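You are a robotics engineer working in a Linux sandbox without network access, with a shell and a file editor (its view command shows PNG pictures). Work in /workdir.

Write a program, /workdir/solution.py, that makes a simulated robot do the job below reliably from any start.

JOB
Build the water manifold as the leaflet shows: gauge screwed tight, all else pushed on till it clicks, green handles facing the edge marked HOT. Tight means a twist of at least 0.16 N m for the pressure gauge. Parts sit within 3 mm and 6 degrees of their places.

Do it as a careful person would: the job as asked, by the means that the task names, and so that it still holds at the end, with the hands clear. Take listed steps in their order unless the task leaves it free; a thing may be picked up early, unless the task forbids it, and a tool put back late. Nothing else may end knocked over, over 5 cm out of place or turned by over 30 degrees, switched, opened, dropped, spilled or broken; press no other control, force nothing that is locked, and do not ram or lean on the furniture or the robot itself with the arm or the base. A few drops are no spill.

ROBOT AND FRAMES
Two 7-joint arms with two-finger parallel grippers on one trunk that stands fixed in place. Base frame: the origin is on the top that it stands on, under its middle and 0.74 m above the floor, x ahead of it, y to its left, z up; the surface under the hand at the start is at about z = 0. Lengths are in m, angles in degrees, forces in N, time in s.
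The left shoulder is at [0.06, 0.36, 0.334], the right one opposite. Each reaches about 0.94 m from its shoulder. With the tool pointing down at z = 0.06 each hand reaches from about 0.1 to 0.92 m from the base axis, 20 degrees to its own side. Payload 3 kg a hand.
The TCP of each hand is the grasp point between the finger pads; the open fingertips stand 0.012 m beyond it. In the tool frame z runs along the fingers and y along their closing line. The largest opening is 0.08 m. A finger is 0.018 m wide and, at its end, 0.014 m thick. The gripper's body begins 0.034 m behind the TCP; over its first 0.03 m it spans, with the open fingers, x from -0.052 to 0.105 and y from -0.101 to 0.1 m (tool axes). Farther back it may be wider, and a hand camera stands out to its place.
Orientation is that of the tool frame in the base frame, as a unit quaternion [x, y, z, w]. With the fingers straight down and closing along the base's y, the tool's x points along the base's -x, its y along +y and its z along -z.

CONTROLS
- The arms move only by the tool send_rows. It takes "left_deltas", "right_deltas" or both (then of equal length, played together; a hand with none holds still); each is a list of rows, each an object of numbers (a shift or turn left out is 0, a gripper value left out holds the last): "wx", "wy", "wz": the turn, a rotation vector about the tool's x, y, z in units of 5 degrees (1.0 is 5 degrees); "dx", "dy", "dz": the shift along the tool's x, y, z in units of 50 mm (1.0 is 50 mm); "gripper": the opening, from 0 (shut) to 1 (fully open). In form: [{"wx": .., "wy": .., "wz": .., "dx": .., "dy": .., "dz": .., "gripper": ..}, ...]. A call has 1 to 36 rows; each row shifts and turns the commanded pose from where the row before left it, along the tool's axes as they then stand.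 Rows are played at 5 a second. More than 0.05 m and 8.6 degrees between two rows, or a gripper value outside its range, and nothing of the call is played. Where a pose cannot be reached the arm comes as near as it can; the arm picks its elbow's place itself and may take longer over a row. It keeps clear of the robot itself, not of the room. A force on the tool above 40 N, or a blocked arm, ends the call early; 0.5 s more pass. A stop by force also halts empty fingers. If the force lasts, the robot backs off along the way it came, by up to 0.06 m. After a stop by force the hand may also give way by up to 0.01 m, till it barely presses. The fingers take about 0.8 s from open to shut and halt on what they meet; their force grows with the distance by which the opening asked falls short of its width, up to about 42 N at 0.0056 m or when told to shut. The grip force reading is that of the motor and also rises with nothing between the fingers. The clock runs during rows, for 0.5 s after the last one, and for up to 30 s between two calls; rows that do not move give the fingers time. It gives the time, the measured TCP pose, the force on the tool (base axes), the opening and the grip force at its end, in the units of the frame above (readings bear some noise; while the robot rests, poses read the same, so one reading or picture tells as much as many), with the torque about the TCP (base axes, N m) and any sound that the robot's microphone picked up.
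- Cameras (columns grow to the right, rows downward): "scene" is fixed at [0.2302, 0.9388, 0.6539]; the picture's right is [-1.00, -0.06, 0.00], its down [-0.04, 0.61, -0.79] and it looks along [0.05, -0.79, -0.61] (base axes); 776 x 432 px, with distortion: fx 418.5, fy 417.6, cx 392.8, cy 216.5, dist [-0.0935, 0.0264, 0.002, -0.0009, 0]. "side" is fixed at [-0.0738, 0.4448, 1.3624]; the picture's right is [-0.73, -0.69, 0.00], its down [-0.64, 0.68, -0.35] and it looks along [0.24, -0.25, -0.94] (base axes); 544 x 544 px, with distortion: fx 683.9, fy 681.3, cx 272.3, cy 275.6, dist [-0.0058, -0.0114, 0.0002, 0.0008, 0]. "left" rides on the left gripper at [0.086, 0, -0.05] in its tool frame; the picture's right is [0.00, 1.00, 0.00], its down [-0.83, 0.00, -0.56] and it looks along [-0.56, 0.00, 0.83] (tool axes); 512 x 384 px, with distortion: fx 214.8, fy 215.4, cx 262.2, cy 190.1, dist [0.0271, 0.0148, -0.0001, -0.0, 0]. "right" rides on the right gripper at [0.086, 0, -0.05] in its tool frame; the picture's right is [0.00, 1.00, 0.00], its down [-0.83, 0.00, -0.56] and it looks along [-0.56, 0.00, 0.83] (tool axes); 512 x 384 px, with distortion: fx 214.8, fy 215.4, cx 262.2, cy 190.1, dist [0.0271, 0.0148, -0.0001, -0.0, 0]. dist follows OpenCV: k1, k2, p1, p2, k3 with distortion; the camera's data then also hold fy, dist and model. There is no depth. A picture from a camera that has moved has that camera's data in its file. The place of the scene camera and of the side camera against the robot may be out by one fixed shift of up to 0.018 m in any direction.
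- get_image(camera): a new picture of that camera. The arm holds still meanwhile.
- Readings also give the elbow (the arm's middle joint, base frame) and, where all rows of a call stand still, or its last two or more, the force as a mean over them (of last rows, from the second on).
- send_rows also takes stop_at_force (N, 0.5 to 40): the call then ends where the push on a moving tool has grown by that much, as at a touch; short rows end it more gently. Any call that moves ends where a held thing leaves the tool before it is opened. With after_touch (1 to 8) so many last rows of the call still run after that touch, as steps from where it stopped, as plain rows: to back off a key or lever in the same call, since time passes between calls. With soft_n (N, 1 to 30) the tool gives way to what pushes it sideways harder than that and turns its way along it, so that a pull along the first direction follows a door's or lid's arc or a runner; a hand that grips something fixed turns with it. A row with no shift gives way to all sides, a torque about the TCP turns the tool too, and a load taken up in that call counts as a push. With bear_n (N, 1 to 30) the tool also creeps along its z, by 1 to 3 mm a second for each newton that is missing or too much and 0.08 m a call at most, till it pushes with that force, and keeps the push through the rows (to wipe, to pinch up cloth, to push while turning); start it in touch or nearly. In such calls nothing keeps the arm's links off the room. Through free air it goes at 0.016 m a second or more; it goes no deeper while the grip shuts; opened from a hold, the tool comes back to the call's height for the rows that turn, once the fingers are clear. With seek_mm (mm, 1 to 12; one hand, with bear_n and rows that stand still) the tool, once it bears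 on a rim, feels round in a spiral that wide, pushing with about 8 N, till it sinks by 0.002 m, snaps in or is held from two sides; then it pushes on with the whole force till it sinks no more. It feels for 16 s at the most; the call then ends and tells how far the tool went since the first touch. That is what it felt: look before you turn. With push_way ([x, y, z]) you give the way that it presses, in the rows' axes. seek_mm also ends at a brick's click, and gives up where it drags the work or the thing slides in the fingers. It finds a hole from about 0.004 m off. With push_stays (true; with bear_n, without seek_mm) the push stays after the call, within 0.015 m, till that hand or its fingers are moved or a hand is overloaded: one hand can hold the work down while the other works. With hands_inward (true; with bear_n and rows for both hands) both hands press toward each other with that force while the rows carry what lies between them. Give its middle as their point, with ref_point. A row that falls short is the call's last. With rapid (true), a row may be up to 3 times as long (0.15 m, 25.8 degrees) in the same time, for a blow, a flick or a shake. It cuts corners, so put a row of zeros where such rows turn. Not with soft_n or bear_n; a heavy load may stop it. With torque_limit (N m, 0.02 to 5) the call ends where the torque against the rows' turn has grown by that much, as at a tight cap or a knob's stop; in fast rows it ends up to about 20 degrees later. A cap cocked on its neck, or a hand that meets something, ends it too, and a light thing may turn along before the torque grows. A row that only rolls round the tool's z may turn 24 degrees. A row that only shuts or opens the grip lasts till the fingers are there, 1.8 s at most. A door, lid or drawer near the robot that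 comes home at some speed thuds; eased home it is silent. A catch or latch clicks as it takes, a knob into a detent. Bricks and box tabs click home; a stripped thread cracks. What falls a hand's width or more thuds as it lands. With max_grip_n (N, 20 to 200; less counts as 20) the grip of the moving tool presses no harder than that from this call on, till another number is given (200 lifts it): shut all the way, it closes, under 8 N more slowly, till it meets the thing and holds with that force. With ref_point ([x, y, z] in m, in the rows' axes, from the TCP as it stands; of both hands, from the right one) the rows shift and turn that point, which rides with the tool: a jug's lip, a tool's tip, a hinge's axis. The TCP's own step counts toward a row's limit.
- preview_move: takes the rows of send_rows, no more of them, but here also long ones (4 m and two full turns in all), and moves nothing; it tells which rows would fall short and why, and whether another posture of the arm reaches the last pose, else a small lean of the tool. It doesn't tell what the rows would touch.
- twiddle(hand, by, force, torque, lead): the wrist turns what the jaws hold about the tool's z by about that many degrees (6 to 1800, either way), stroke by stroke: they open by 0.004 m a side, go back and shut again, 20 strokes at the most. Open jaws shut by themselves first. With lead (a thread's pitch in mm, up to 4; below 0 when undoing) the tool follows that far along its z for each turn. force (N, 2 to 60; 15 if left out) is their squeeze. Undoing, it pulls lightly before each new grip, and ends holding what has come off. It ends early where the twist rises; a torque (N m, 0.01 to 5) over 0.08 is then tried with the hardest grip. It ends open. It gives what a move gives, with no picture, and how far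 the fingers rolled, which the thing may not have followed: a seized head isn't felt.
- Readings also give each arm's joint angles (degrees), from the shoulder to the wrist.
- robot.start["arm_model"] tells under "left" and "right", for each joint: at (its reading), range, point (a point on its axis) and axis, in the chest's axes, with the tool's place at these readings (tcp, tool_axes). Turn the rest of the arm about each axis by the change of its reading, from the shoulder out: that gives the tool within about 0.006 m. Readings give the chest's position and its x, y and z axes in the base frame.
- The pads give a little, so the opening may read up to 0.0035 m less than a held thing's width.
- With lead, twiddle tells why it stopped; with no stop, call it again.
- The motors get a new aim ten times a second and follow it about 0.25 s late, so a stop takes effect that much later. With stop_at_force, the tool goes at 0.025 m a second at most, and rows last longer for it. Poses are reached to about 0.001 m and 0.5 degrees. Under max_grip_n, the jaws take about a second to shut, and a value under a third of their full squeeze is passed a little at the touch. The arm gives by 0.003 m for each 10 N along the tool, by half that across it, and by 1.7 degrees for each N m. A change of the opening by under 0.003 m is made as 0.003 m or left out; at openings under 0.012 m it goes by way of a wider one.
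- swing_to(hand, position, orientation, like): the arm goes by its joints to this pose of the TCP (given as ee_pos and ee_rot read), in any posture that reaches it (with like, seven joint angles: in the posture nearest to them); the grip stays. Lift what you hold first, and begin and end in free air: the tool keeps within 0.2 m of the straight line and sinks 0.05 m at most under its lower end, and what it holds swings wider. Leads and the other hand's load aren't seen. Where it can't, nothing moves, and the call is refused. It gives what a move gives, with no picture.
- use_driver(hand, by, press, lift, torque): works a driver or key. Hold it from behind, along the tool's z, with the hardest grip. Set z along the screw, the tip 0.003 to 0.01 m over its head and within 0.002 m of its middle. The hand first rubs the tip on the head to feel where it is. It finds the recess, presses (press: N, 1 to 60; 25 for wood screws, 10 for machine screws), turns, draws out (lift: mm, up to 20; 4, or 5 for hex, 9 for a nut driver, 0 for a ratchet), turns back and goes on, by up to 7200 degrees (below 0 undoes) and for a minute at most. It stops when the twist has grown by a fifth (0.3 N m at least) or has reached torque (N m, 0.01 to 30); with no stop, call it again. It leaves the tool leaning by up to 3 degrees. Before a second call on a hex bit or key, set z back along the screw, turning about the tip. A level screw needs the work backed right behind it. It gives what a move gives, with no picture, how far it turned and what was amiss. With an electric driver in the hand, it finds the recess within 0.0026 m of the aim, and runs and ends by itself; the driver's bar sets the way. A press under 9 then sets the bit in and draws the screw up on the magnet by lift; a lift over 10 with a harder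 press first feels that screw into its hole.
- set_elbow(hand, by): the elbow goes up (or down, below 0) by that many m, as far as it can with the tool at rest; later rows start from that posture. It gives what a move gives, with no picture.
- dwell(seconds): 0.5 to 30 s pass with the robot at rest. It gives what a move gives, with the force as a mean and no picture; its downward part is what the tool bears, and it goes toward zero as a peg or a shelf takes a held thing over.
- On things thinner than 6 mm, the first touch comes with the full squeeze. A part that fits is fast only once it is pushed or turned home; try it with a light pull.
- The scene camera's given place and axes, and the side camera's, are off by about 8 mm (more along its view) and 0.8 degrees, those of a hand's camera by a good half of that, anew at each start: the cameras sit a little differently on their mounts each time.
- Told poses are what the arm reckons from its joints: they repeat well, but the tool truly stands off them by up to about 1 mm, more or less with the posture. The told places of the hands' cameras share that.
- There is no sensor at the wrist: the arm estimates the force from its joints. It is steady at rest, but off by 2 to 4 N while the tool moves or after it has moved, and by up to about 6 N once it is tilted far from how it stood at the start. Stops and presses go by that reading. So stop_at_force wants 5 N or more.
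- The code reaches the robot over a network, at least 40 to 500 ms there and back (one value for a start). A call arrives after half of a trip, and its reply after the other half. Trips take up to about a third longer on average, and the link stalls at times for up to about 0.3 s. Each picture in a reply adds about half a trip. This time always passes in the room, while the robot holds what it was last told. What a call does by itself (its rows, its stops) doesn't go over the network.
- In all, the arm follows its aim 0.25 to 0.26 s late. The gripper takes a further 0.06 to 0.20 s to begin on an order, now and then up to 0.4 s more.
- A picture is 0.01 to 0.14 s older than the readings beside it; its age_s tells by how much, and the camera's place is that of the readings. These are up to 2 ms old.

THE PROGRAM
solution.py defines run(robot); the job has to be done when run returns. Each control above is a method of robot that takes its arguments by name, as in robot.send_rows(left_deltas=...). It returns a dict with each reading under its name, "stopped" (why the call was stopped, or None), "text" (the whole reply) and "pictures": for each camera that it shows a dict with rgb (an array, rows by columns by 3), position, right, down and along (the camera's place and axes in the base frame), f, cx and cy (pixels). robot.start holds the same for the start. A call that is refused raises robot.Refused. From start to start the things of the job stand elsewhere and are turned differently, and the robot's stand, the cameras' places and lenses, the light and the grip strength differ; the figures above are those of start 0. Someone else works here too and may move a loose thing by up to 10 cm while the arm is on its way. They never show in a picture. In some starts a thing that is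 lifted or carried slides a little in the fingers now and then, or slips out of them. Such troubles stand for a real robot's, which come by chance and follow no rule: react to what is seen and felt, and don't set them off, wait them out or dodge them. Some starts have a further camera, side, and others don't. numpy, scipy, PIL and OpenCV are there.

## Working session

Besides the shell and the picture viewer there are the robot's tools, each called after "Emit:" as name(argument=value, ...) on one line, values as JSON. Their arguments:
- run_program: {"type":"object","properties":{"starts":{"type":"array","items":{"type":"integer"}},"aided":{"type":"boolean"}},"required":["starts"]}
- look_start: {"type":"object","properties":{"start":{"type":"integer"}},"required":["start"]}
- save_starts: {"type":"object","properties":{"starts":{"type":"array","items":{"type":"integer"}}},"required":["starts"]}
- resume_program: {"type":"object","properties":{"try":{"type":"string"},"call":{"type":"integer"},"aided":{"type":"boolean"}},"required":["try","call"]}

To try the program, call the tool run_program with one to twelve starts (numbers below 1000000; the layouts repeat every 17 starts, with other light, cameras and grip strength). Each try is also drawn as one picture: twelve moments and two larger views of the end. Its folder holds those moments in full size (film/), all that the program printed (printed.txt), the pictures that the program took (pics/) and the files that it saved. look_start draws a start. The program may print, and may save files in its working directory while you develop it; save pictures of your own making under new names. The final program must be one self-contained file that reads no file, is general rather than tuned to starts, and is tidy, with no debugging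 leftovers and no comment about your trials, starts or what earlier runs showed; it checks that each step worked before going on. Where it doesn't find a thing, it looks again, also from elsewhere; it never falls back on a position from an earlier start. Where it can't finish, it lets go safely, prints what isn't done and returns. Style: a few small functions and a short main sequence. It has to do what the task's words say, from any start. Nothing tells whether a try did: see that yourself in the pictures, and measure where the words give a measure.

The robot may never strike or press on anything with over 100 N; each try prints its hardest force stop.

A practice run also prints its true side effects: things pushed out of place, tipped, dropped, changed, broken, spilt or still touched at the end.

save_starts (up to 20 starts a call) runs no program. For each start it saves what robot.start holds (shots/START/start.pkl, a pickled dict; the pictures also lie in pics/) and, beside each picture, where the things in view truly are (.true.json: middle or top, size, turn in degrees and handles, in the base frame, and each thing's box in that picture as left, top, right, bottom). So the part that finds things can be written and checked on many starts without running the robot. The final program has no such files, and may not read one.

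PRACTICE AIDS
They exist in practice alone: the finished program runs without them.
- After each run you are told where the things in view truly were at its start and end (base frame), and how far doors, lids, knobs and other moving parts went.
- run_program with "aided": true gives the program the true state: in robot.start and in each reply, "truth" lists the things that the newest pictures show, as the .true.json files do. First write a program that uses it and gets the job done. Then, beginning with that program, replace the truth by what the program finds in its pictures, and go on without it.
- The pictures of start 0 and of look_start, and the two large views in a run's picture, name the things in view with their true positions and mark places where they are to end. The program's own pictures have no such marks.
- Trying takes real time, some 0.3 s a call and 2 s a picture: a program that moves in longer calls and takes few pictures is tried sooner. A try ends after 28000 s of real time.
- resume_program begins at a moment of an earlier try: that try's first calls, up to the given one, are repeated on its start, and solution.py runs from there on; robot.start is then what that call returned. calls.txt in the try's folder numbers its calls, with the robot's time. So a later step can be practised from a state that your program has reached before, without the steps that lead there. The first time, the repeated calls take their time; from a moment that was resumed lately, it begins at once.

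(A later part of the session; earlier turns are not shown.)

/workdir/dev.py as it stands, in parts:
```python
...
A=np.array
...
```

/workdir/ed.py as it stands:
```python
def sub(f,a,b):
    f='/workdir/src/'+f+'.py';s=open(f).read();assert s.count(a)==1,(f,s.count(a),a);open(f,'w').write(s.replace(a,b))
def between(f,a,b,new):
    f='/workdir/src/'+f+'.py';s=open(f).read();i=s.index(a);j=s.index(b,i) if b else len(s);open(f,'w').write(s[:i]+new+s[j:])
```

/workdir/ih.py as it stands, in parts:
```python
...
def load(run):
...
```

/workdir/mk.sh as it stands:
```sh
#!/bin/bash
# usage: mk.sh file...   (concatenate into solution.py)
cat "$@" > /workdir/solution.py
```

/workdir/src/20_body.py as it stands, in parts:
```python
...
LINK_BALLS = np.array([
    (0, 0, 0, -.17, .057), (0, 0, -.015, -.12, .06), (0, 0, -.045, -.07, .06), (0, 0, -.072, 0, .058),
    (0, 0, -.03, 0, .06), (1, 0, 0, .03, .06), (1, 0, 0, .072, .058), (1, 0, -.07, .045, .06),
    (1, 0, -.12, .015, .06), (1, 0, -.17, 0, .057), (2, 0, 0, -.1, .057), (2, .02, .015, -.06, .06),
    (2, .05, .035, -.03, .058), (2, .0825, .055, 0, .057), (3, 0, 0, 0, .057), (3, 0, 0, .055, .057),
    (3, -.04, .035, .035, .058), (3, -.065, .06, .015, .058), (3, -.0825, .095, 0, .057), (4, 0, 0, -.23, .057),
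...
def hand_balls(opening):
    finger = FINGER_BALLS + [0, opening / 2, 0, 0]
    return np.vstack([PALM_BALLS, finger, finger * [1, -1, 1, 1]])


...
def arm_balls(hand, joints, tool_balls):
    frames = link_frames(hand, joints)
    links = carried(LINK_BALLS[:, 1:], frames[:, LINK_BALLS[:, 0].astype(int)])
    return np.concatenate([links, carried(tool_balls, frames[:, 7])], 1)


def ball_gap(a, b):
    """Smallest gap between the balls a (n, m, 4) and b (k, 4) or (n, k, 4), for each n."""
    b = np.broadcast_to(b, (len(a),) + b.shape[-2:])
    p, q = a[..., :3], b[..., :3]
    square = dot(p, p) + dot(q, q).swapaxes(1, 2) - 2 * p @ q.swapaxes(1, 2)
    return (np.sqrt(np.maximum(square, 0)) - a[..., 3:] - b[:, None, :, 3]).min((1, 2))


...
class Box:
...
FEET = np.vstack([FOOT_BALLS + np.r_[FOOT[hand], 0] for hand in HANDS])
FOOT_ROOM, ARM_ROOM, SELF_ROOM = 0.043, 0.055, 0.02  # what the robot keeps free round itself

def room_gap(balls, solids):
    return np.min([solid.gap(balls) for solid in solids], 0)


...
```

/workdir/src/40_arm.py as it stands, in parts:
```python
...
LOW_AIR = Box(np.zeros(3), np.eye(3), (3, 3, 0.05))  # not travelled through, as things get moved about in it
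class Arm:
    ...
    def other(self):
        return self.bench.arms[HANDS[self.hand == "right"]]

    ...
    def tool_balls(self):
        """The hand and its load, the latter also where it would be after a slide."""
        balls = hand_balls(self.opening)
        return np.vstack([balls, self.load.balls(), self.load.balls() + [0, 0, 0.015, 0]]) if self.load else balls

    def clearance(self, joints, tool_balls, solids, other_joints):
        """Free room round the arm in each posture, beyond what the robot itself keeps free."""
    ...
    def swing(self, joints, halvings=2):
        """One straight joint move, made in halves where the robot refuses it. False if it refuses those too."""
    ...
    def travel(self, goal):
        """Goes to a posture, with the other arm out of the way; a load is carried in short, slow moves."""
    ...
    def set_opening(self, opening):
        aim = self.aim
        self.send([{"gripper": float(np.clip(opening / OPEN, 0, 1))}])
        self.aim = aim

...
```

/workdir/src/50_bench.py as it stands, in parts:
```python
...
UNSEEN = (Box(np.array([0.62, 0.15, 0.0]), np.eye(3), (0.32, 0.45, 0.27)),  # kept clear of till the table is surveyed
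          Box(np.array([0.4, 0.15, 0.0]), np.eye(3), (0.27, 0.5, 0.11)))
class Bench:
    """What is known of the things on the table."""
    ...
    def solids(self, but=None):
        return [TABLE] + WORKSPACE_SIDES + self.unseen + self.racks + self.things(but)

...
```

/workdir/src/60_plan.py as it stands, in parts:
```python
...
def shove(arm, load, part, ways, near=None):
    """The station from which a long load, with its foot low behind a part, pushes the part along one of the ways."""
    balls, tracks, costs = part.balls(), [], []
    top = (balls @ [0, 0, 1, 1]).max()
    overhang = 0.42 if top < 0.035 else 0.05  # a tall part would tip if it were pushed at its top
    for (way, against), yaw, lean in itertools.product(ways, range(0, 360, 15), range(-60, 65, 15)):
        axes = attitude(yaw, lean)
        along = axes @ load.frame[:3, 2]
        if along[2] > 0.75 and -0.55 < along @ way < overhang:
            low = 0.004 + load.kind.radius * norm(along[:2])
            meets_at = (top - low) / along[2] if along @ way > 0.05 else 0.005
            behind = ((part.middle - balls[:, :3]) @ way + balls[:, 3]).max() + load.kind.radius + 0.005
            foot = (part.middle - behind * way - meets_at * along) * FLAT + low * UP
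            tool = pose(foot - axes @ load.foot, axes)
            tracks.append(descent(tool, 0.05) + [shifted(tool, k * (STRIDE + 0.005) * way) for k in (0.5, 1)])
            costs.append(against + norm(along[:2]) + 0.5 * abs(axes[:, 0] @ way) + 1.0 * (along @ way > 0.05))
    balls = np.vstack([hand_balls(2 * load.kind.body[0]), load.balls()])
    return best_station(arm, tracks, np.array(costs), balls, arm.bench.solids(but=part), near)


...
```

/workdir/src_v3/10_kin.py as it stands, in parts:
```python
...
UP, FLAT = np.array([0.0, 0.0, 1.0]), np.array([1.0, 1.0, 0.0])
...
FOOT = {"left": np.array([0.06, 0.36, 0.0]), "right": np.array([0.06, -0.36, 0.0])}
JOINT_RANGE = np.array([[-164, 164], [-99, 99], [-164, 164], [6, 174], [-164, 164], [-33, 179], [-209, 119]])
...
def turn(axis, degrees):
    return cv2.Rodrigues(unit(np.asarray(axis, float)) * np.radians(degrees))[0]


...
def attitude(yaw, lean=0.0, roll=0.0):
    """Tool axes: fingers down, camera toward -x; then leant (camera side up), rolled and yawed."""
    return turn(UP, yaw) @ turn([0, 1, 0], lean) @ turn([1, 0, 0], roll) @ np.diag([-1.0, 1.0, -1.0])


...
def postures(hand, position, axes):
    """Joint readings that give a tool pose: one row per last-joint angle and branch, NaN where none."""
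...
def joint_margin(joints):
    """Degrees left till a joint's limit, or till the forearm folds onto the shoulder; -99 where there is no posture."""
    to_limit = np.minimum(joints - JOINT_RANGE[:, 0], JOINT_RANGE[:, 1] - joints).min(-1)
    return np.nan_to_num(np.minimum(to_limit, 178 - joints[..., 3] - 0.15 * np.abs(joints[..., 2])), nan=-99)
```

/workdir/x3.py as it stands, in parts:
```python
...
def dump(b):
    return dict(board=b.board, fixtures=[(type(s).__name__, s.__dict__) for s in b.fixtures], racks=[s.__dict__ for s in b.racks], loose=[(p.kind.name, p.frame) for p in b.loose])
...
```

```bash
cd /workdir && cat > t14.py <<'E'
from dev import *
import re
L=[l for l in open('runs/022_start14/log.txt') if l.startswith('## REF')]
P=[[A(eval(x)) for x in re.findall(r'\[.*?\]',l)] for l in L]
P=[(a,b) for a,b in P if np.abs(a-b).max()<5]
def groups(j):
    B=arm_balls('left',j[None],hand_balls(.022))[0];n=len(LINK_BALLS);ln=LINK_BALLS[:,0]
    g={'L%d'%(i+1):B[:n][ln==i] for i in range(6)};h=B[n:]
    g.update(palm=h[:52],bump=h[52:58],cam=h[58:61],flange=h[61:65],fing=h[65:],foot=FEET[:7]+0 if FEET[0,1]>0 else FEET[7:]);return g
keys=[(a,b) for a in ('foot','L1','L2','L3') for b in ('L4','L5','L6','palm','bump','cam','flange','fing') if (a,b)!=('L3','L4')]
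R=A([[[ball_gap(g[a][None],g[b])[0] for a,b in keys] for g in map(groups,p)] for p in P])*1e3
for k,key in enumerate(keys):
    if R[:,:,k].min()<70:print(key,'ok',R[:,0,k].round().astype(int),'\n                  no',R[:,1,k].round().astype(int))
E
python t14.py
```

```text
('foot', 'fing') ok [61 61 54 62 64 64 64 64 64 76 67 77 77] 
                  no [59 59 55 60 60 62 62 54 64 59 57 65 70]
('L1', 'fing') ok [65 65 57 64 66 66 66 66 66 72 69 72 77] 
                  no [61 61 58 62 62 64 64 57 66 58 60 62 70]
('L2', 'L4') ok [54 54 54 54 54 54 54 54 54 54 54 54 54] 
                  no [54 54 54 54 54 54 54 54 54 54 54 54 54]
('L2', 'L5') ok [53 53 49 53 53 53 53 53 53 87 63 80 55] 
                  no [53 53 48 51 51 51 51 46 52 70 58 69 52]
('L2', 'cam') ok [42 42 37 38 39 39 39 39 39 35 37 28 36] 
                  no [38 38 37 38 38 40 40 36 39 29 32 25 35]
('L3', 'L5') ok [69 69 69 69 69 69 69 69 69 69 69 69 69] 
                  no [69 69 69 69 69 69 69 69 69 69 69 69 69]
```

```bash
cd /workdir && cat > x5.py <<'E'


def _run(robot):
    b = Bench(robot); b.unseen = [UNSEEN[0]]; a = b.arms["left"]; a.set_opening(0.021)
    for j in ([13,47,-87,161,42,100,-29],[13,50,-86,161,44,102,-31],[12,54,-86,162,46,104,-33],[13,68,-83,159,51,116,-41],[14,75,-82,159,52,120,-45],[45,70,-83,158,46,112,-59],[47,79,-81,160,46,113,-57],[45,59,-84,162,40,100,-45],[37,67,-82,163,35,95,-36]):
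        j = np.array(j, float)
        try:
            a.refused = a.refused[:0]; a.travel(j); print("ok", j, (a.joints - j).round())
        except Trouble as t: print("no", j, t)
E
./mk.sh src/[0-9]*.py x5.py
```

```text
(no output)
```

Emit:
run_program(starts=[14], aided=true)

```text
start 14: the program ran to its end; ended at 64 s after 87 calls; force stops 0; side effects: none; picture: runs/023_start14/film.png
truly, at the start (base frame, m): copper hammer arrestor middle [0.235, -0.195, 0.053], turned -98.0 degrees; green-handled valve middle [0.126, -0.035, 0.03], turned -72.0 degrees; red pipe stub middle [0.23, 0.58, 0.05], turned -90.0 degrees; brass end stop middle [0.145, 0.455, 0.015], turned -58.0 degrees; green-handled valve middle [0.191, -0.073, 0.03], turned -99.0 degrees; red pipe stub middle [0.285, 0.53, 0.05], turned -90.0 degrees; green-handled valve middle [0.291, -0.062, 0.03], turned -83.0 degrees; red pipe stub middle [0.34, 0.58, 0.05], turned -90.0 degrees; brass end stop middle [0.265, 0.451, 0.015], turned -77.0 degrees; copper hammer arrestor middle [0.3, -0.195, 0.053], turned -98.0 degrees; green-handled valve middle [0.282, -0.125, 0.03], turned -105.0 degrees; blue pipe stub middle [0.23, 0.53, 0.05], turned -90.0 degrees; green-handled valve middle [0.429, -0.086, 0.03], turned -122.0 degrees; blue pipe stub middle [0.285, 0.58, 0.05], turned -90.0 degrees; green-handled valve middle [0.45, -0.028, 0.03], turned -63.0 degrees; blue pipe stub middle [0.34, 0.53, 0.05], turned -90.0 degrees
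truly, at the end (base frame, m): copper hammer arrestor middle [0.235, -0.195, 0.053], turned -98.0 degrees; green-handled valve middle [0.126, -0.035, 0.03], turned -72.0 degrees; red pipe stub middle [0.23, 0.58, 0.05], turned -90.0 degrees; green-handled valve middle [0.191, -0.073, 0.03], turned -99.0 degrees; red pipe stub middle [0.285, 0.53, 0.05], turned -90.0 degrees; green-handled valve middle [0.291, -0.062, 0.03], turned -83.0 degrees; red pipe stub middle [0.34, 0.58, 0.05], turned -90.0 degrees; brass end stop middle [0.265, 0.451, 0.015], turned -77.0 degrees; copper hammer arrestor middle [0.3, -0.195, 0.053], turned -98.0 degrees; green-handled valve middle [0.282, -0.125, 0.03], turned -105.0 degrees; blue pipe stub middle [0.23, 0.53, 0.05], turned -90.0 degrees; green-handled valve middle [0.429, -0.086, 0.03], turned -122.0 degrees; blue pipe stub middle [0.285, 0.58, 0.05], turned -90.0 degrees; green-handled valve middle [0.45, -0.028, 0.03], turned -63.0 degrees; blue pipe stub middle [0.34, 0.53, 0.05], turned -90.0 degrees; brass end stop middle [0.476, 0.451, 0.015], turned -83.0 degrees
ok [ 13.  47. -87. 161.  42. 100. -29.] [-0. -2. -0.  0. -1. -1.  1.]
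ok [ 13.  50. -86. 161.  44. 102. -31.] [-0. -2. -1.  0. -1. -2.  1.]
no [ 12.  54. -86. 162.  46. 104. -33.] the robot refuses the left arm's way
ok [ 13.  68. -83. 159.  51. 116. -41.] [ 0. -4. -0.  0. -1. -3.  2.]
no [ 14.  75. -82. 159.  52. 120. -45.] the robot refuses the left arm's way
ok [ 45.  70. -83. 158.  46. 112. -59.] [-0. -4. -0.  0. -1. -3.  2.]
no [ 47.  79. -81. 160.  46. 113. -57.] the robot refuses the left arm's way
no [ 45.  59. -84. 162.  40. 100. -45.] the robot refuses the left arm's way
no [ 37.  67. -82. 163.  35.  95. -36.] the robot refuses the left arm's way
```

```bash
cd /workdir && cat > x5.py <<'E'


def _run(robot):
    global SELF_ROOM, FOOT_ROOM, joint_margin
    b = Bench(robot); a = b.arms["left"]; a.set_opening(0.021)
    b.unseen = [UNSEEN[0], Box(np.array([0.36, 0.15, 0.0]), np.eye(3), (0.16, 0.5, 0.11))]
    rng = np.random.default_rng(int(robot.start["left_ee_pos"][0] * 1e4)); out = []
    def gaps(j):
        B = arm_balls("left", j, a.tool_balls()); far = B[:, 20:]
        return ball_gap(far, FEET), ball_gap(far[:, 3:], B[:, :11]), room_gap(B[:, 10:], b.solids() + [LOW_AIR])
    while len(out) < 45:
        ang, r = rng.uniform(-80, 100), rng.uniform(0.1, 0.16)
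        p = FOOT["left"] + r * turn(UP, ang)[:, 0] + rng.uniform(0.09, 0.15) * UP
        J = postures("left", p, attitude(rng.uniform(0, 360), rng.uniform(-60, 60))); J = J[~np.isnan(J).any(1)]
        J = J[np.minimum(J - JOINT_RANGE[:, 0], JOINT_RANGE[:, 1] - J).min(1) > 3]
        if not len(J): continue
        f, s, t = gaps(J); ok = (f > 0.045) & (t > 0.01) & (s > 0.012) & ((s < 0.045) | (joint_margin(J) < 8))
        if not ok.any(): continue
        goal = J[rng.choice(np.flatnonzero(ok))]; start = goal - [0, 0, 0, 14, 0, 0, 0]
        walk = np.linspace(start, goal, 8); f, s, t = gaps(walk)
        if t.min() < 0.005 or f.min() < 0.045 or a.clearance(start[None], a.tool_balls(), b.solids(), a.other.joints)[0] < 0.01: continue
        try: a.refused = a.refused[:0]; a.travel(start)
        except Trouble as e: print("skip", e); continue
        rec = [(start, a.joints.copy())]
        for j in walk[1:]:
            ok = a.swing(j, 0); rec.append((j, a.joints.copy() if ok else None))
            if not ok: break
        out.append(rec); pickle.dump(out, open("walks.pkl", "wb"))
E
./mk.sh src/[0-9]*.py x5.py
```

```text
(no output)
```

Emit:
run_program(starts=[1,2], aided=true)

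```text
start 1: the program ran to its end; ended at 661 s after 478 calls; force stops 0; side effects: none; picture: runs/024_start1/film.png
truly, at the start (base frame, m): copper hammer arrestor middle [0.235, -0.195, 0.053], turned -98.0 degrees; green-handled valve middle [0.132, -0.027, 0.03], turned -58.0 degrees; red pipe stub middle [0.23, 0.58, 0.05], turned -90.0 degrees; brass end stop middle [0.244, 0.461, 0.015], turned -90.0 degrees; green-handled valve middle [0.105, -0.109, 0.03], turned -62.0 degrees; red pipe stub middle [0.285, 0.53, 0.05], turned -90.0 degrees; green-handled valve middle [0.231, -0.053, 0.03], turned -95.0 degrees; red pipe stub middle [0.34, 0.58, 0.05], turned -90.0 degrees; brass end stop middle [0.303, 0.458, 0.015], turned -65.0 degrees; copper hammer arrestor middle [0.3, -0.195, 0.053], turned -98.0 degrees; green-handled valve middle [0.297, -0.062, 0.03], turned -70.0 degrees; blue pipe stub middle [0.23, 0.53, 0.05], turned -90.0 degrees; green-handled valve middle [0.477, -0.054, 0.03], turned -62.0 degrees; blue pipe stub middle [0.285, 0.58, 0.05], turned -90.0 degrees; green-handled valve middle [0.408, -0.115, 0.03], turned -72.0 degrees; blue pipe stub middle [0.34, 0.53, 0.05], turned -90.0 degrees
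truly, at the end (base frame, m): copper hammer arrestor middle [0.235, -0.195, 0.053], turned -98.0 degrees; green-handled valve middle [0.132, -0.027, 0.03], turned -58.0 degrees; red pipe stub middle [0.23, 0.58, 0.05], turned -90.0 degrees; brass end stop middle [0.244, 0.461, 0.015], turned -90.0 degrees; green-handled valve middle [0.105, -0.109, 0.03], turned -62.0 degrees; red pipe stub middle [0.285, 0.53, 0.05], turned -90.0 degrees; green-handled valve middle [0.231, -0.053, 0.03], turned -95.0 degrees; red pipe stub middle [0.34, 0.58, 0.05], turned -90.0 degrees; brass end stop middle [0.303, 0.458, 0.015], turned -65.0 degrees; copper hammer arrestor middle [0.3, -0.195, 0.053], turned -98.0 degrees; green-handled valve middle [0.297, -0.062, 0.03], turned -70.0 degrees; blue pipe stub middle [0.23, 0.53, 0.05], turned -90.0 degrees; green-handled valve middle [0.477, -0.054, 0.03], turned -62.0 degrees; blue pipe stub middle [0.285, 0.58, 0.05], turned -90.0 degrees; green-handled valve middle [0.408, -0.115, 0.03], turned -72.0 degrees; blue pipe stub middle [0.34, 0.53, 0.05], turned -90.0 degrees
skip there is no free way for the arm
skip there is no free way for the arm
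skip there is no free way for the arm
skip the robot refuses the left arm's way

start 2: the program ran to its end; ended at 765 s after 466 calls; force stops 0; side effects: none; picture: runs/024_start2/film.png
truly, at the start (base frame, m): copper hammer arrestor middle [0.235, -0.195, 0.053], turned -98.0 degrees; green-handled valve middle [0.088, 0.075, 0.03], turned -95.0 degrees; red pipe stub middle [0.23, 0.58, 0.05], turned -90.0 degrees; brass end stop middle [0.23, 0.439, 0.015], turned -130.0 degrees; green-handled valve middle [0.161, -0.044, 0.03], turned -71.0 degrees; red pipe stub middle [0.285, 0.53, 0.05], turned -90.0 degrees; green-handled valve middle [0.292, -0.049, 0.03], turned -71.0 degrees; red pipe stub middle [0.34, 0.58, 0.05], turned -90.0 degrees; brass end stop middle [0.31, 0.465, 0.015], turned -97.0 degrees; copper hammer arrestor middle [0.3, -0.195, 0.053], turned -98.0 degrees; green-handled valve middle [0.298, -0.12, 0.03], turned -89.0 degrees; blue pipe stub middle [0.23, 0.53, 0.05], turned -90.0 degrees; green-handled valve middle [0.385, -0.059, 0.03], turned -91.0 degrees; blue pipe stub middle [0.285, 0.58, 0.05], turned -90.0 degrees; green-handled valve middle [0.383, -0.114, 0.03], turned -99.0 degrees; blue pipe stub middle [0.34, 0.53, 0.05], turned -90.0 degrees
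truly, at the end (base frame, m): copper hammer arrestor middle [0.235, -0.195, 0.053], turned -98.0 degrees; green-handled valve middle [0.088, 0.075, 0.03], turned -95.0 degrees; red pipe stub middle [0.23, 0.58, 0.05], turned -90.0 degrees; brass end stop middle [0.23, 0.439, 0.015], turned -130.0 degrees; green-handled valve middle [0.161, -0.044, 0.03], turned -71.0 degrees; red pipe stub middle [0.285, 0.53, 0.05], turned -90.0 degrees; green-handled valve middle [0.292, -0.049, 0.03], turned -71.0 degrees; red pipe stub middle [0.34, 0.58, 0.05], turned -90.0 degrees; brass end stop middle [0.31, 0.465, 0.015], turned -97.0 degrees; copper hammer arrestor middle [0.3, -0.195, 0.053], turned -98.0 degrees; green-handled valve middle [0.298, -0.12, 0.03], turned -89.0 degrees; blue pipe stub middle [0.23, 0.53, 0.05], turned -90.0 degrees; green-handled valve middle [0.385, -0.059, 0.03], turned -91.0 degrees; blue pipe stub middle [0.285, 0.58, 0.05], turned -90.0 degrees; green-handled valve middle [0.383, -0.114, 0.03], turned -99.0 degrees; blue pipe stub middle [0.34, 0.53, 0.05], turned -90.0 degrees
skip there is no free way for the arm
skip there is no free way for the arm
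skip there is no free way for the arm
```

```bash
cd /workdir && cat > t15.py <<'E'
from dev import *
import re
W=[w for r in ('024_start1','024_start2') for w in pickle.load(open(f'runs/{r}/walks.pkl','rb'))]
def groups(j):
    B=arm_balls('left',j[None],hand_balls(.022))[0];n=len(LINK_BALLS);ln=LINK_BALLS[:,0]
    g={'L%d'%(i+1):B[:n][ln==i] for i in range(6)};h=B[n:]
    g.update(palm=h[:52],bump=h[52:58],cam=h[58:61],flange=h[61:65],fing=h[65:],foot=FEET[7:]);return g
keys=[(a,b) for a in ('foot','L1','L2') for b in ('L5','L6','palm','cam','flange','fing')]
def G(j):g=groups(j);return A([ball_gap(g[a][None],g[b])[0] for a,b in keys])*1e3
OK=A([G(a) for w in W for j,a in w if a is not None]);print(len(OK),sum(w[-1][1] is None for w in W))
print(' '.join('%9s'%(a+'-'+b) for a,b in keys))
for q in (0,2,5):print(' '.join('%9.0f'%x for x in np.percentile(OK,q,axis=0)))
if __name__=='__main__':
  print('refused')
  for w in W:
    if w[-1][1] is None:
        j=w[-1][0];g=G(j);print(' '.join('%3.0f'%x if x<70 else '  .' for x in g),'|',j.round().astype(int),'fold %.0f'%joint_margin(j),'dev %.0f'%np.abs(w[-2][0]-w[-2][1]).max())
E
python t15.py
```

```text
611 43
  foot-L5   foot-L6 foot-palm  foot-cam foot-flange foot-fing     L1-L5     L1-L6   L1-palm    L1-cam L1-flange   L1-fing     L2-L5     L2-L6   L2-palm    L2-cam L2-flange   L2-fing
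      167       142        46        48        81        48        42        12        26        16        15        53        14        19        68        38        25       119
      188       171        71        78       115        59        85        57        60        42        58        64        32        54        93        45        69       127
      196       186        81        91       134        67       100        80        76        61        89        72        51        65       101        54        92       134
refused
  .   .   .   .   .   .   .   .  69   .   .   .   .   .   .   .   .   . | [ -22  -87 -104  166  -56   95   79] fold -4 dev 5
  .   .   .  66   .  64   .   .   .  49   .   .   .  66   .  52   .   . | [-17 -63 -93 168 -53  93  47] fold -4 dev 2
  .   .   .   .   .   .   .   .   .   .   .   .   .   .   .   .   .   . | [  -2  -74  -90  166  -64  108 -145] fold -2 dev 0
  .   .  65   .   .   .   .   .  69   .   .   .   .  64   .   .   .   . | [ 10 -38 -90 168 -55  83  19] fold -4 dev 4
  .   .   .   .   .   .   .   .   .   .   .   .   .   .   .  35   .   . | [  8 -96 -89 165 -64 122  47] fold -1 dev 9
  .   .   .   .   .   .   .   .   .   .   .   .   .   .   .   .   .   . | [-43 -75 -96 165 -61  90  63] fold -1 dev 6
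  .   .  56  46   .   .   .   .  50  32  61   .   .  15   .  62  21   . | [  -3  -10  -46  167  159  -26 -185] fold 4 dev 6
  .   .  63   .   .  69   .  52  44   .  70   .   .   .   .   .   .   . | [ 152   63   87  171  -38   80 -117] fold -6 dev 1
  .   .   .   .   .  70   .   .   .  64   .   .   .  67   .  37   .   . | [  1 -68 -87 168 -58 105  35] fold -3 dev 1
  .   .   .   .   .   .   .   .   .   .   .   .   .   .   .   .   .   . | [ -39  -90  -98  164  -60  104 -109] fold -1 dev 3
  .   .   .   .   .  62   .   .   .  64   .  66   .   .   .  57   .   . | [ -35  -96 -101  165  -56  111   75] fold -2 dev 7
  .   .  64   .   .  52   .   .  57   .   .  56  63  52   .   .   .   . | [ 150  -57  -82  171  -54  100 -153] fold -5 dev 3
  .   .   .   .   .   .   .   .   .   .   .   .   .   .   .   .   .   . | [ 12 -59 -93 165 -64 101  27] fold -1 dev 5
  .   .   .   .   .   .   .  13  54   .  22   .   .   .   .   .   .   . | [-125  -11   40  169 -160  -22  -13] fold 3 dev 2
  .   .   .   .   .   .   .   .   .   .   .   .   .   .   .  49   .   . | [ 14 -81 -89 164 -64 118  35] fold 0 dev 2
  .   .   .   .   .   .   .   .   .   .   .   .  65  22   .   .  31   . | [ 18 -13 -99 163 159 -25  47] fold -0 dev 3
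  .   .   .   .   .   .   .  17  51   .  23   .   .   .   .   .   .   . | [ -26  -12   97  164 -160  -28  -33] fold -0 dev 5
  .   .   .   .   .   .   .   .   .   .   .   .   .   .   .  34   .   . | [-20 -82 -88 164 -59 116  43] fold 1 dev 4
  .   .  65   .   .  56   .   .  49  34   .  59   .   .   .   .   .   . | [137  81  79 167 -48  97  71] fold -1 dev 4
  .   .   .   .   .   .   .   .   .   .   .   .   .   .   .  63   .   . | [-16 -81 -91 164 -67 115  35] fold 1 dev 4
  .   .   .   .   .  66   .   .   .  51   .   .  69  62   .  48   .   . | [-13 -76 -93 168 -53  98  59] fold -4 dev 6
  .   .   .   .   .   .   .   .   .   .   .   .   .   .   .   .   .   . | [ 159   73   83  163  -67   96 -133] fold 3 dev 2
  .   .   .   .   .   .   .   .   .   .   .   .   .   .   .   .   .   . | [ -9 -80 -96 163 -70 115  35] fold 1 dev 6
  .   .   .   .   .   .   .   .   .   .   .   .   .   .   .  35   .   . | [-32 -94 -89 165 -59 115  59] fold 0 dev 7
  .   .   .   .   .   .   .   .   .   .   .   .   .   .   .  43   .   . | [-23 -88 -91 165 -64 119  43] fold -0 dev 4
  .   .   .   .   .  69   .   .   .   .   .   .  65  55   .   .   .   . | [ 153  -70  -84  170  -58  103 -145] fold -5 dev 4
  .   .   .   .   .   .   .   .   .   .   .   .   .  16  62   .  18   . | [-35 -18 -34 169 159 -29  27] fold 4 dev 3
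  .   .   .   .   .   .   .   .   .   .   .   .   .   .   .   .   .   . | [ -9 -70 -88 165 -67 106  27] fold -0 dev 1
  .   .   .   .   .  61   .   .   .   .   .  63  53   .   .  31   .   . | [ 24  43 -90 164  33  90 -33] fold 1 dev 2
  .   .   .   .   .   .   .   .   .   .   .   .   .   .   .   .   .   . | [  -8  -88  -97  164  -70  125 -141] fold -0 dev 1
  .   .   .   .   .  65   .   .   .  59   .  66  62  50   .  53   .   . | [-42 -78 -91 171 -49  95  67] fold -6 dev 5
  .   .   .   .   .   .   .   .  68   .   .   .  65  54   .  61   .   . | [-58 -79 -92 170 -48  93  71] fold -6 dev 2
  .   .   .   .   .  69   .   .   .  61   .   .   .  66   .  32   .   . | [151 -49 -81 168 -43  89  31] fold -2 dev 5
  .   .   .   .   .   .   .   .   .   .   .   .   .   .   .  50   .   . | [ -9 -96 -92 165 -66 117  55] fold -1 dev 7
  .   .   .   .   .   .   .   .   .  63   .   .  69  61   .  35   .   . | [-21 -81 -84 169 -60 105  47] fold -3 dev 6
  .   .   .   .   .  69   .   .   .   .   .   .   .   .   .   .   .   . | [ -13  -81  -92  166  -62  115 -137] fold -1 dev 1
  .   .   .   .   .   .   .   .   .   .   .   .   .   .   .   .   .   . | [ -53  -95 -103  165  -59  104 -101] fold -2 dev 7
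  .   .   .   .   .   .   .   .  65   .   .   .   .   .   .  34   .   . | [ -4 -71 -83 166 -60 115  27] fold -1 dev 1
  .   .   .   .   .   .   .   .   .   .   .   .   .   .   .   .   .   . | [ 140   92   91  165  -58  108 -113] fold -1 dev 5
  .   .   .   .   .   .   .   .   .   .   .   .   .   .   .   .   .   . | [ 160   84   86  163  -70  106 -133] fold 3 dev 3
  .   .   .   .   .  61   .   .   .  51   .  61   .  64   .  41   .   . | [ -5 -94 -95 168 -55 111  71] fold -4 dev 7
  .   .   .  67   .  61   .   .   .  51   .   .   .   .   .  61   .   . | [ -20  -74 -100  165  -56  100   55] fold -2 dev 5
  .   .   .   .   .   .   .   .   .   .   .   .   .   .   .  68   .   . | [  1 -78 -93 165 -66 106  43] fold -1 dev 4
```

```bash
cd /workdir && cp -r src src_v4 && python - <<'E'
from ed import *
sub('20_body','0.043, 0.055, 0.02 ','0.043, 0.055, 0.04 ')
sub('60_plan','costs.append(against + norm(along[:2]) + 0.5','costs.append(against + 6 * norm(along[:2]) + 0.5')
E
cat short.py; (python tplan.py 2 0 5 6 7 8 10 > o1.txt 2>&1 &) ; timeout 570 python tplan.py 2 11 12 13 14 15 16 > o2.txt 2>&1; cat o1.txt o2.txt | python short.py
```

```text
import sys,re
for l in sys.stdin:
    print(re.sub(r'\b[lr][ch]\d\(-?\d+,-?\d+\)>\(-?\d+,-?\d+\)(?!\[) ?','.',l).strip())
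0 70 ..lh3(120,-15)>(31,-15)[3.1,4.3] STICK l red stub(30, 30) [167. 455.] >120(0,45)t15f-0.1c6.4 [152. 481.] lh6(-100,-15)>(12,-15)[4.3,4.6]
5 53 ..lh3(100,-15)>(40,-15)[2.6,4.4] STICK l arrestor(0, 30) [166. 399.] >90(0,60)t30f0.0c13.0 >75(-15,60)t30f0.0c8.3 [174. 458.] lh6(-110,-15)>(14,-15)[4.5,4.7]
6 95 ...STICK r arrestor(20, 42) [207. 459.] >165(-30,45)t3f-0.1c5.3 [178. 467.] lh6(-100,-15)>(4,-15)[3.8,4.6]
7 72 ..lh6(-80,30)>(-32,30)[4.4,2.2] STICK r arrestor(20, 42) [201. 446.] >135(-30,45)t3f-0.1c5.8 [180. 467.] lh3(-100,-15)>(30,-15)[3.8,5.2]
8 89 ..lh3(120,-15)>(30,-15)[3.0,4.2] STICK l red stub(30, 42) [212. 462.] >-15(30,45)t3f0.0c5.7 [241. 454.] lh6(70,15)>(-15,15)[4.8,3.3]
10 80 .lc5(0,15)>(45,15)[0.2,3.1] lh3(110,-15)>(30,-15)[3.0,4.2] STICK l red stub(30, 30) [160. 440.] >75(-15,60)t30f-0.0c8.8 [168. 469.] lh6(-100,-15)>(0,-15)[3.9,4.7]
11 75 ...STICK l red stub(30, 30) [193. 449.] >-45(90,45)t15f-0.2c6.3 [214. 428.] lh3(160,-15)>(36,-15)[4.3,4.4]
12 91 ..lh6(100,15)>(-18,15)[3.9,3.0] STICK l red stub(30, 42) [211. 472.] >-30(15,45)t3f0.0c5.5 [237. 457.] lh3(70,15)>(81,15)[5.2,4.7]
13 86 ...STICK r arrestor(20, 30) [160. 459.] >90(-30,60)t30f-0.3c6.2 [160. 489.] lh6(-170,-15)>(-1,-15)[4.0,4.1]
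14 75 ..lh6(100,15)>(-18,15)[3.9,3.0] STICK l arrestor(120, -30) [145. 455.] >0(-75,-60)t30f-0.1c9.1 [175. 455.] lh3(-170,-15)>(38,-15)[4.8,4.8]
15 84 ...STICK r arrestor(90, 30) [170. 349.] >90(-60,60)t30f-0.4c9.7 stuck [170. 379.] STICK l arrestor(0, 30) [170. 379.] >105(15,60)t30f0.0c13.0 >90(0,60)t30f0.0c11.8 >75(-15,60)t30f0.0c7.7 [170. 467.] lh3(-100,-15)>(30,-15)[3.8,5.2]
16 86 ..lh6(120,0)>(-12,0)[3.2,3.4] STICK r arrestor(90, 30) [169. 353.] >90(-60,60)t30f-0.4c9.9 stuck [169. 383.] STICK l arrestor(0, 30) [169. 383.] >105(15,60)t30f0.0c13.4 >90(0,60)t30f0.0c11.8 >75(-15,60)t30f0.0c7.5 [169. 471.] lh3(-100,-15)>(29,-15)[3.8,5.1]
```

```bash
cd /workdir && cat > t12.py <<'E'
import pickle,numpy as np,collections
from scipy import ndimage
np.set_printoptions(suppress=True,linewidth=220,precision=1)
M=pickle.load(open('maps2d.pkl','rb'));S=np.arange(-20,28.1,1);TH=np.arange(-20,20.1,1)
for name,mix in (('L.4',[1,0,0,0,0]),('L.7',[.5,0,.5,0,0]),('L1',[0,0,1,0,0]),('L.7 sharp',[0,.5,0,.5,0])):
    print(name)
    for tag,kk in (('real','stub'),('real','arrestor'),('old','stub'),('old','arrestor'),('old','valve')):
      out=[]
      for ds,dt in ((0,0),(6,0),(15,0),(0,6),(0,13),(0,-8)):
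        E=[]
        for t,kn,lean,ms in M:
            if t!=tag or kk not in kn:continue
            m=sum(w*x for w,x in zip(mix,ms));i,j=20-ds,20+dt
            a=ndimage.gaussian_filter1d(m[:,j],.6);b=ndimage.gaussian_filter1d(m[i],.6);a[:max(i-4,0)]=0;a[i+28:]=0
            if a.max()*1.03>=b.max():
                s=S[a.argmax()];s=s if s+ds>3 else -ds;e=(s,dt)
            else:
                th=TH[b.argmax()];th=th if abs(th-dt)>3 else dt;e=(-ds,th)
            E.append(np.hypot(e[0],e[1]*(1.5 if kk!='valve' else .85)))
        E=np.array(E);out.append('%d/%d'%((E>4).sum(),len(E)))
      print('  ',tag,kk,out)
E
python t12.py
```

```text
L.4
   real stub ['5/11', '5/11', '3/11', '8/11', '7/11', '8/11']
   real arrestor ['1/9', '1/9', '0/9', '0/9', '0/9', '0/9']
   old stub ['6/36', '5/36', '3/36', '21/36', '18/36', '23/36']
   old arrestor ['0/12', '0/12', '0/12', '1/12', '1/12', '1/12']
   old valve ['1/36', '0/36', '0/36', '8/36', '3/36', '5/36']
L.7
   real stub ['1/11', '1/11', '0/11', '3/11', '2/11', '2/11']
   real arrestor ['1/9', '1/9', '0/9', '2/9', '1/9', '1/9']
   old stub ['3/36', '3/36', '0/36', '21/36', '16/36', '19/36']
   old arrestor ['0/12', '1/12', '1/12', '2/12', '2/12', '2/12']
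   old valve ['0/36', '0/36', '0/36', '9/36', '2/36', '2/36']
L1
   real stub ['1/11', '1/11', '0/11', '1/11', '1/11', '1/11']
   real arrestor ['2/9', '1/9', '0/9', '3/9', '2/9', '2/9']
   old stub ['4/36', '0/36', '0/36', '19/36', '15/36', '18/36']
   old arrestor ['1/12', '2/12', '2/12', '8/12', '8/12', '7/12']
   old valve ['0/36', '0/36', '0/36', '11/36', '4/36', '3/36']
L.7 sharp
   real stub ['1/11', '1/11', '0/11', '3/11', '3/11', '4/11']
   real arrestor ['1/9', '1/9', '0/9', '2/9', '1/9', '1/9']
   old stub ['3/36', '2/36', '0/36', '19/36', '16/36', '17/36']
   old arrestor ['0/12', '1/12', '1/12', '2/12', '1/12', '1/12']
   old valve ['0/36', '0/36', '0/36', '10/36', '4/36', '4/36']
```

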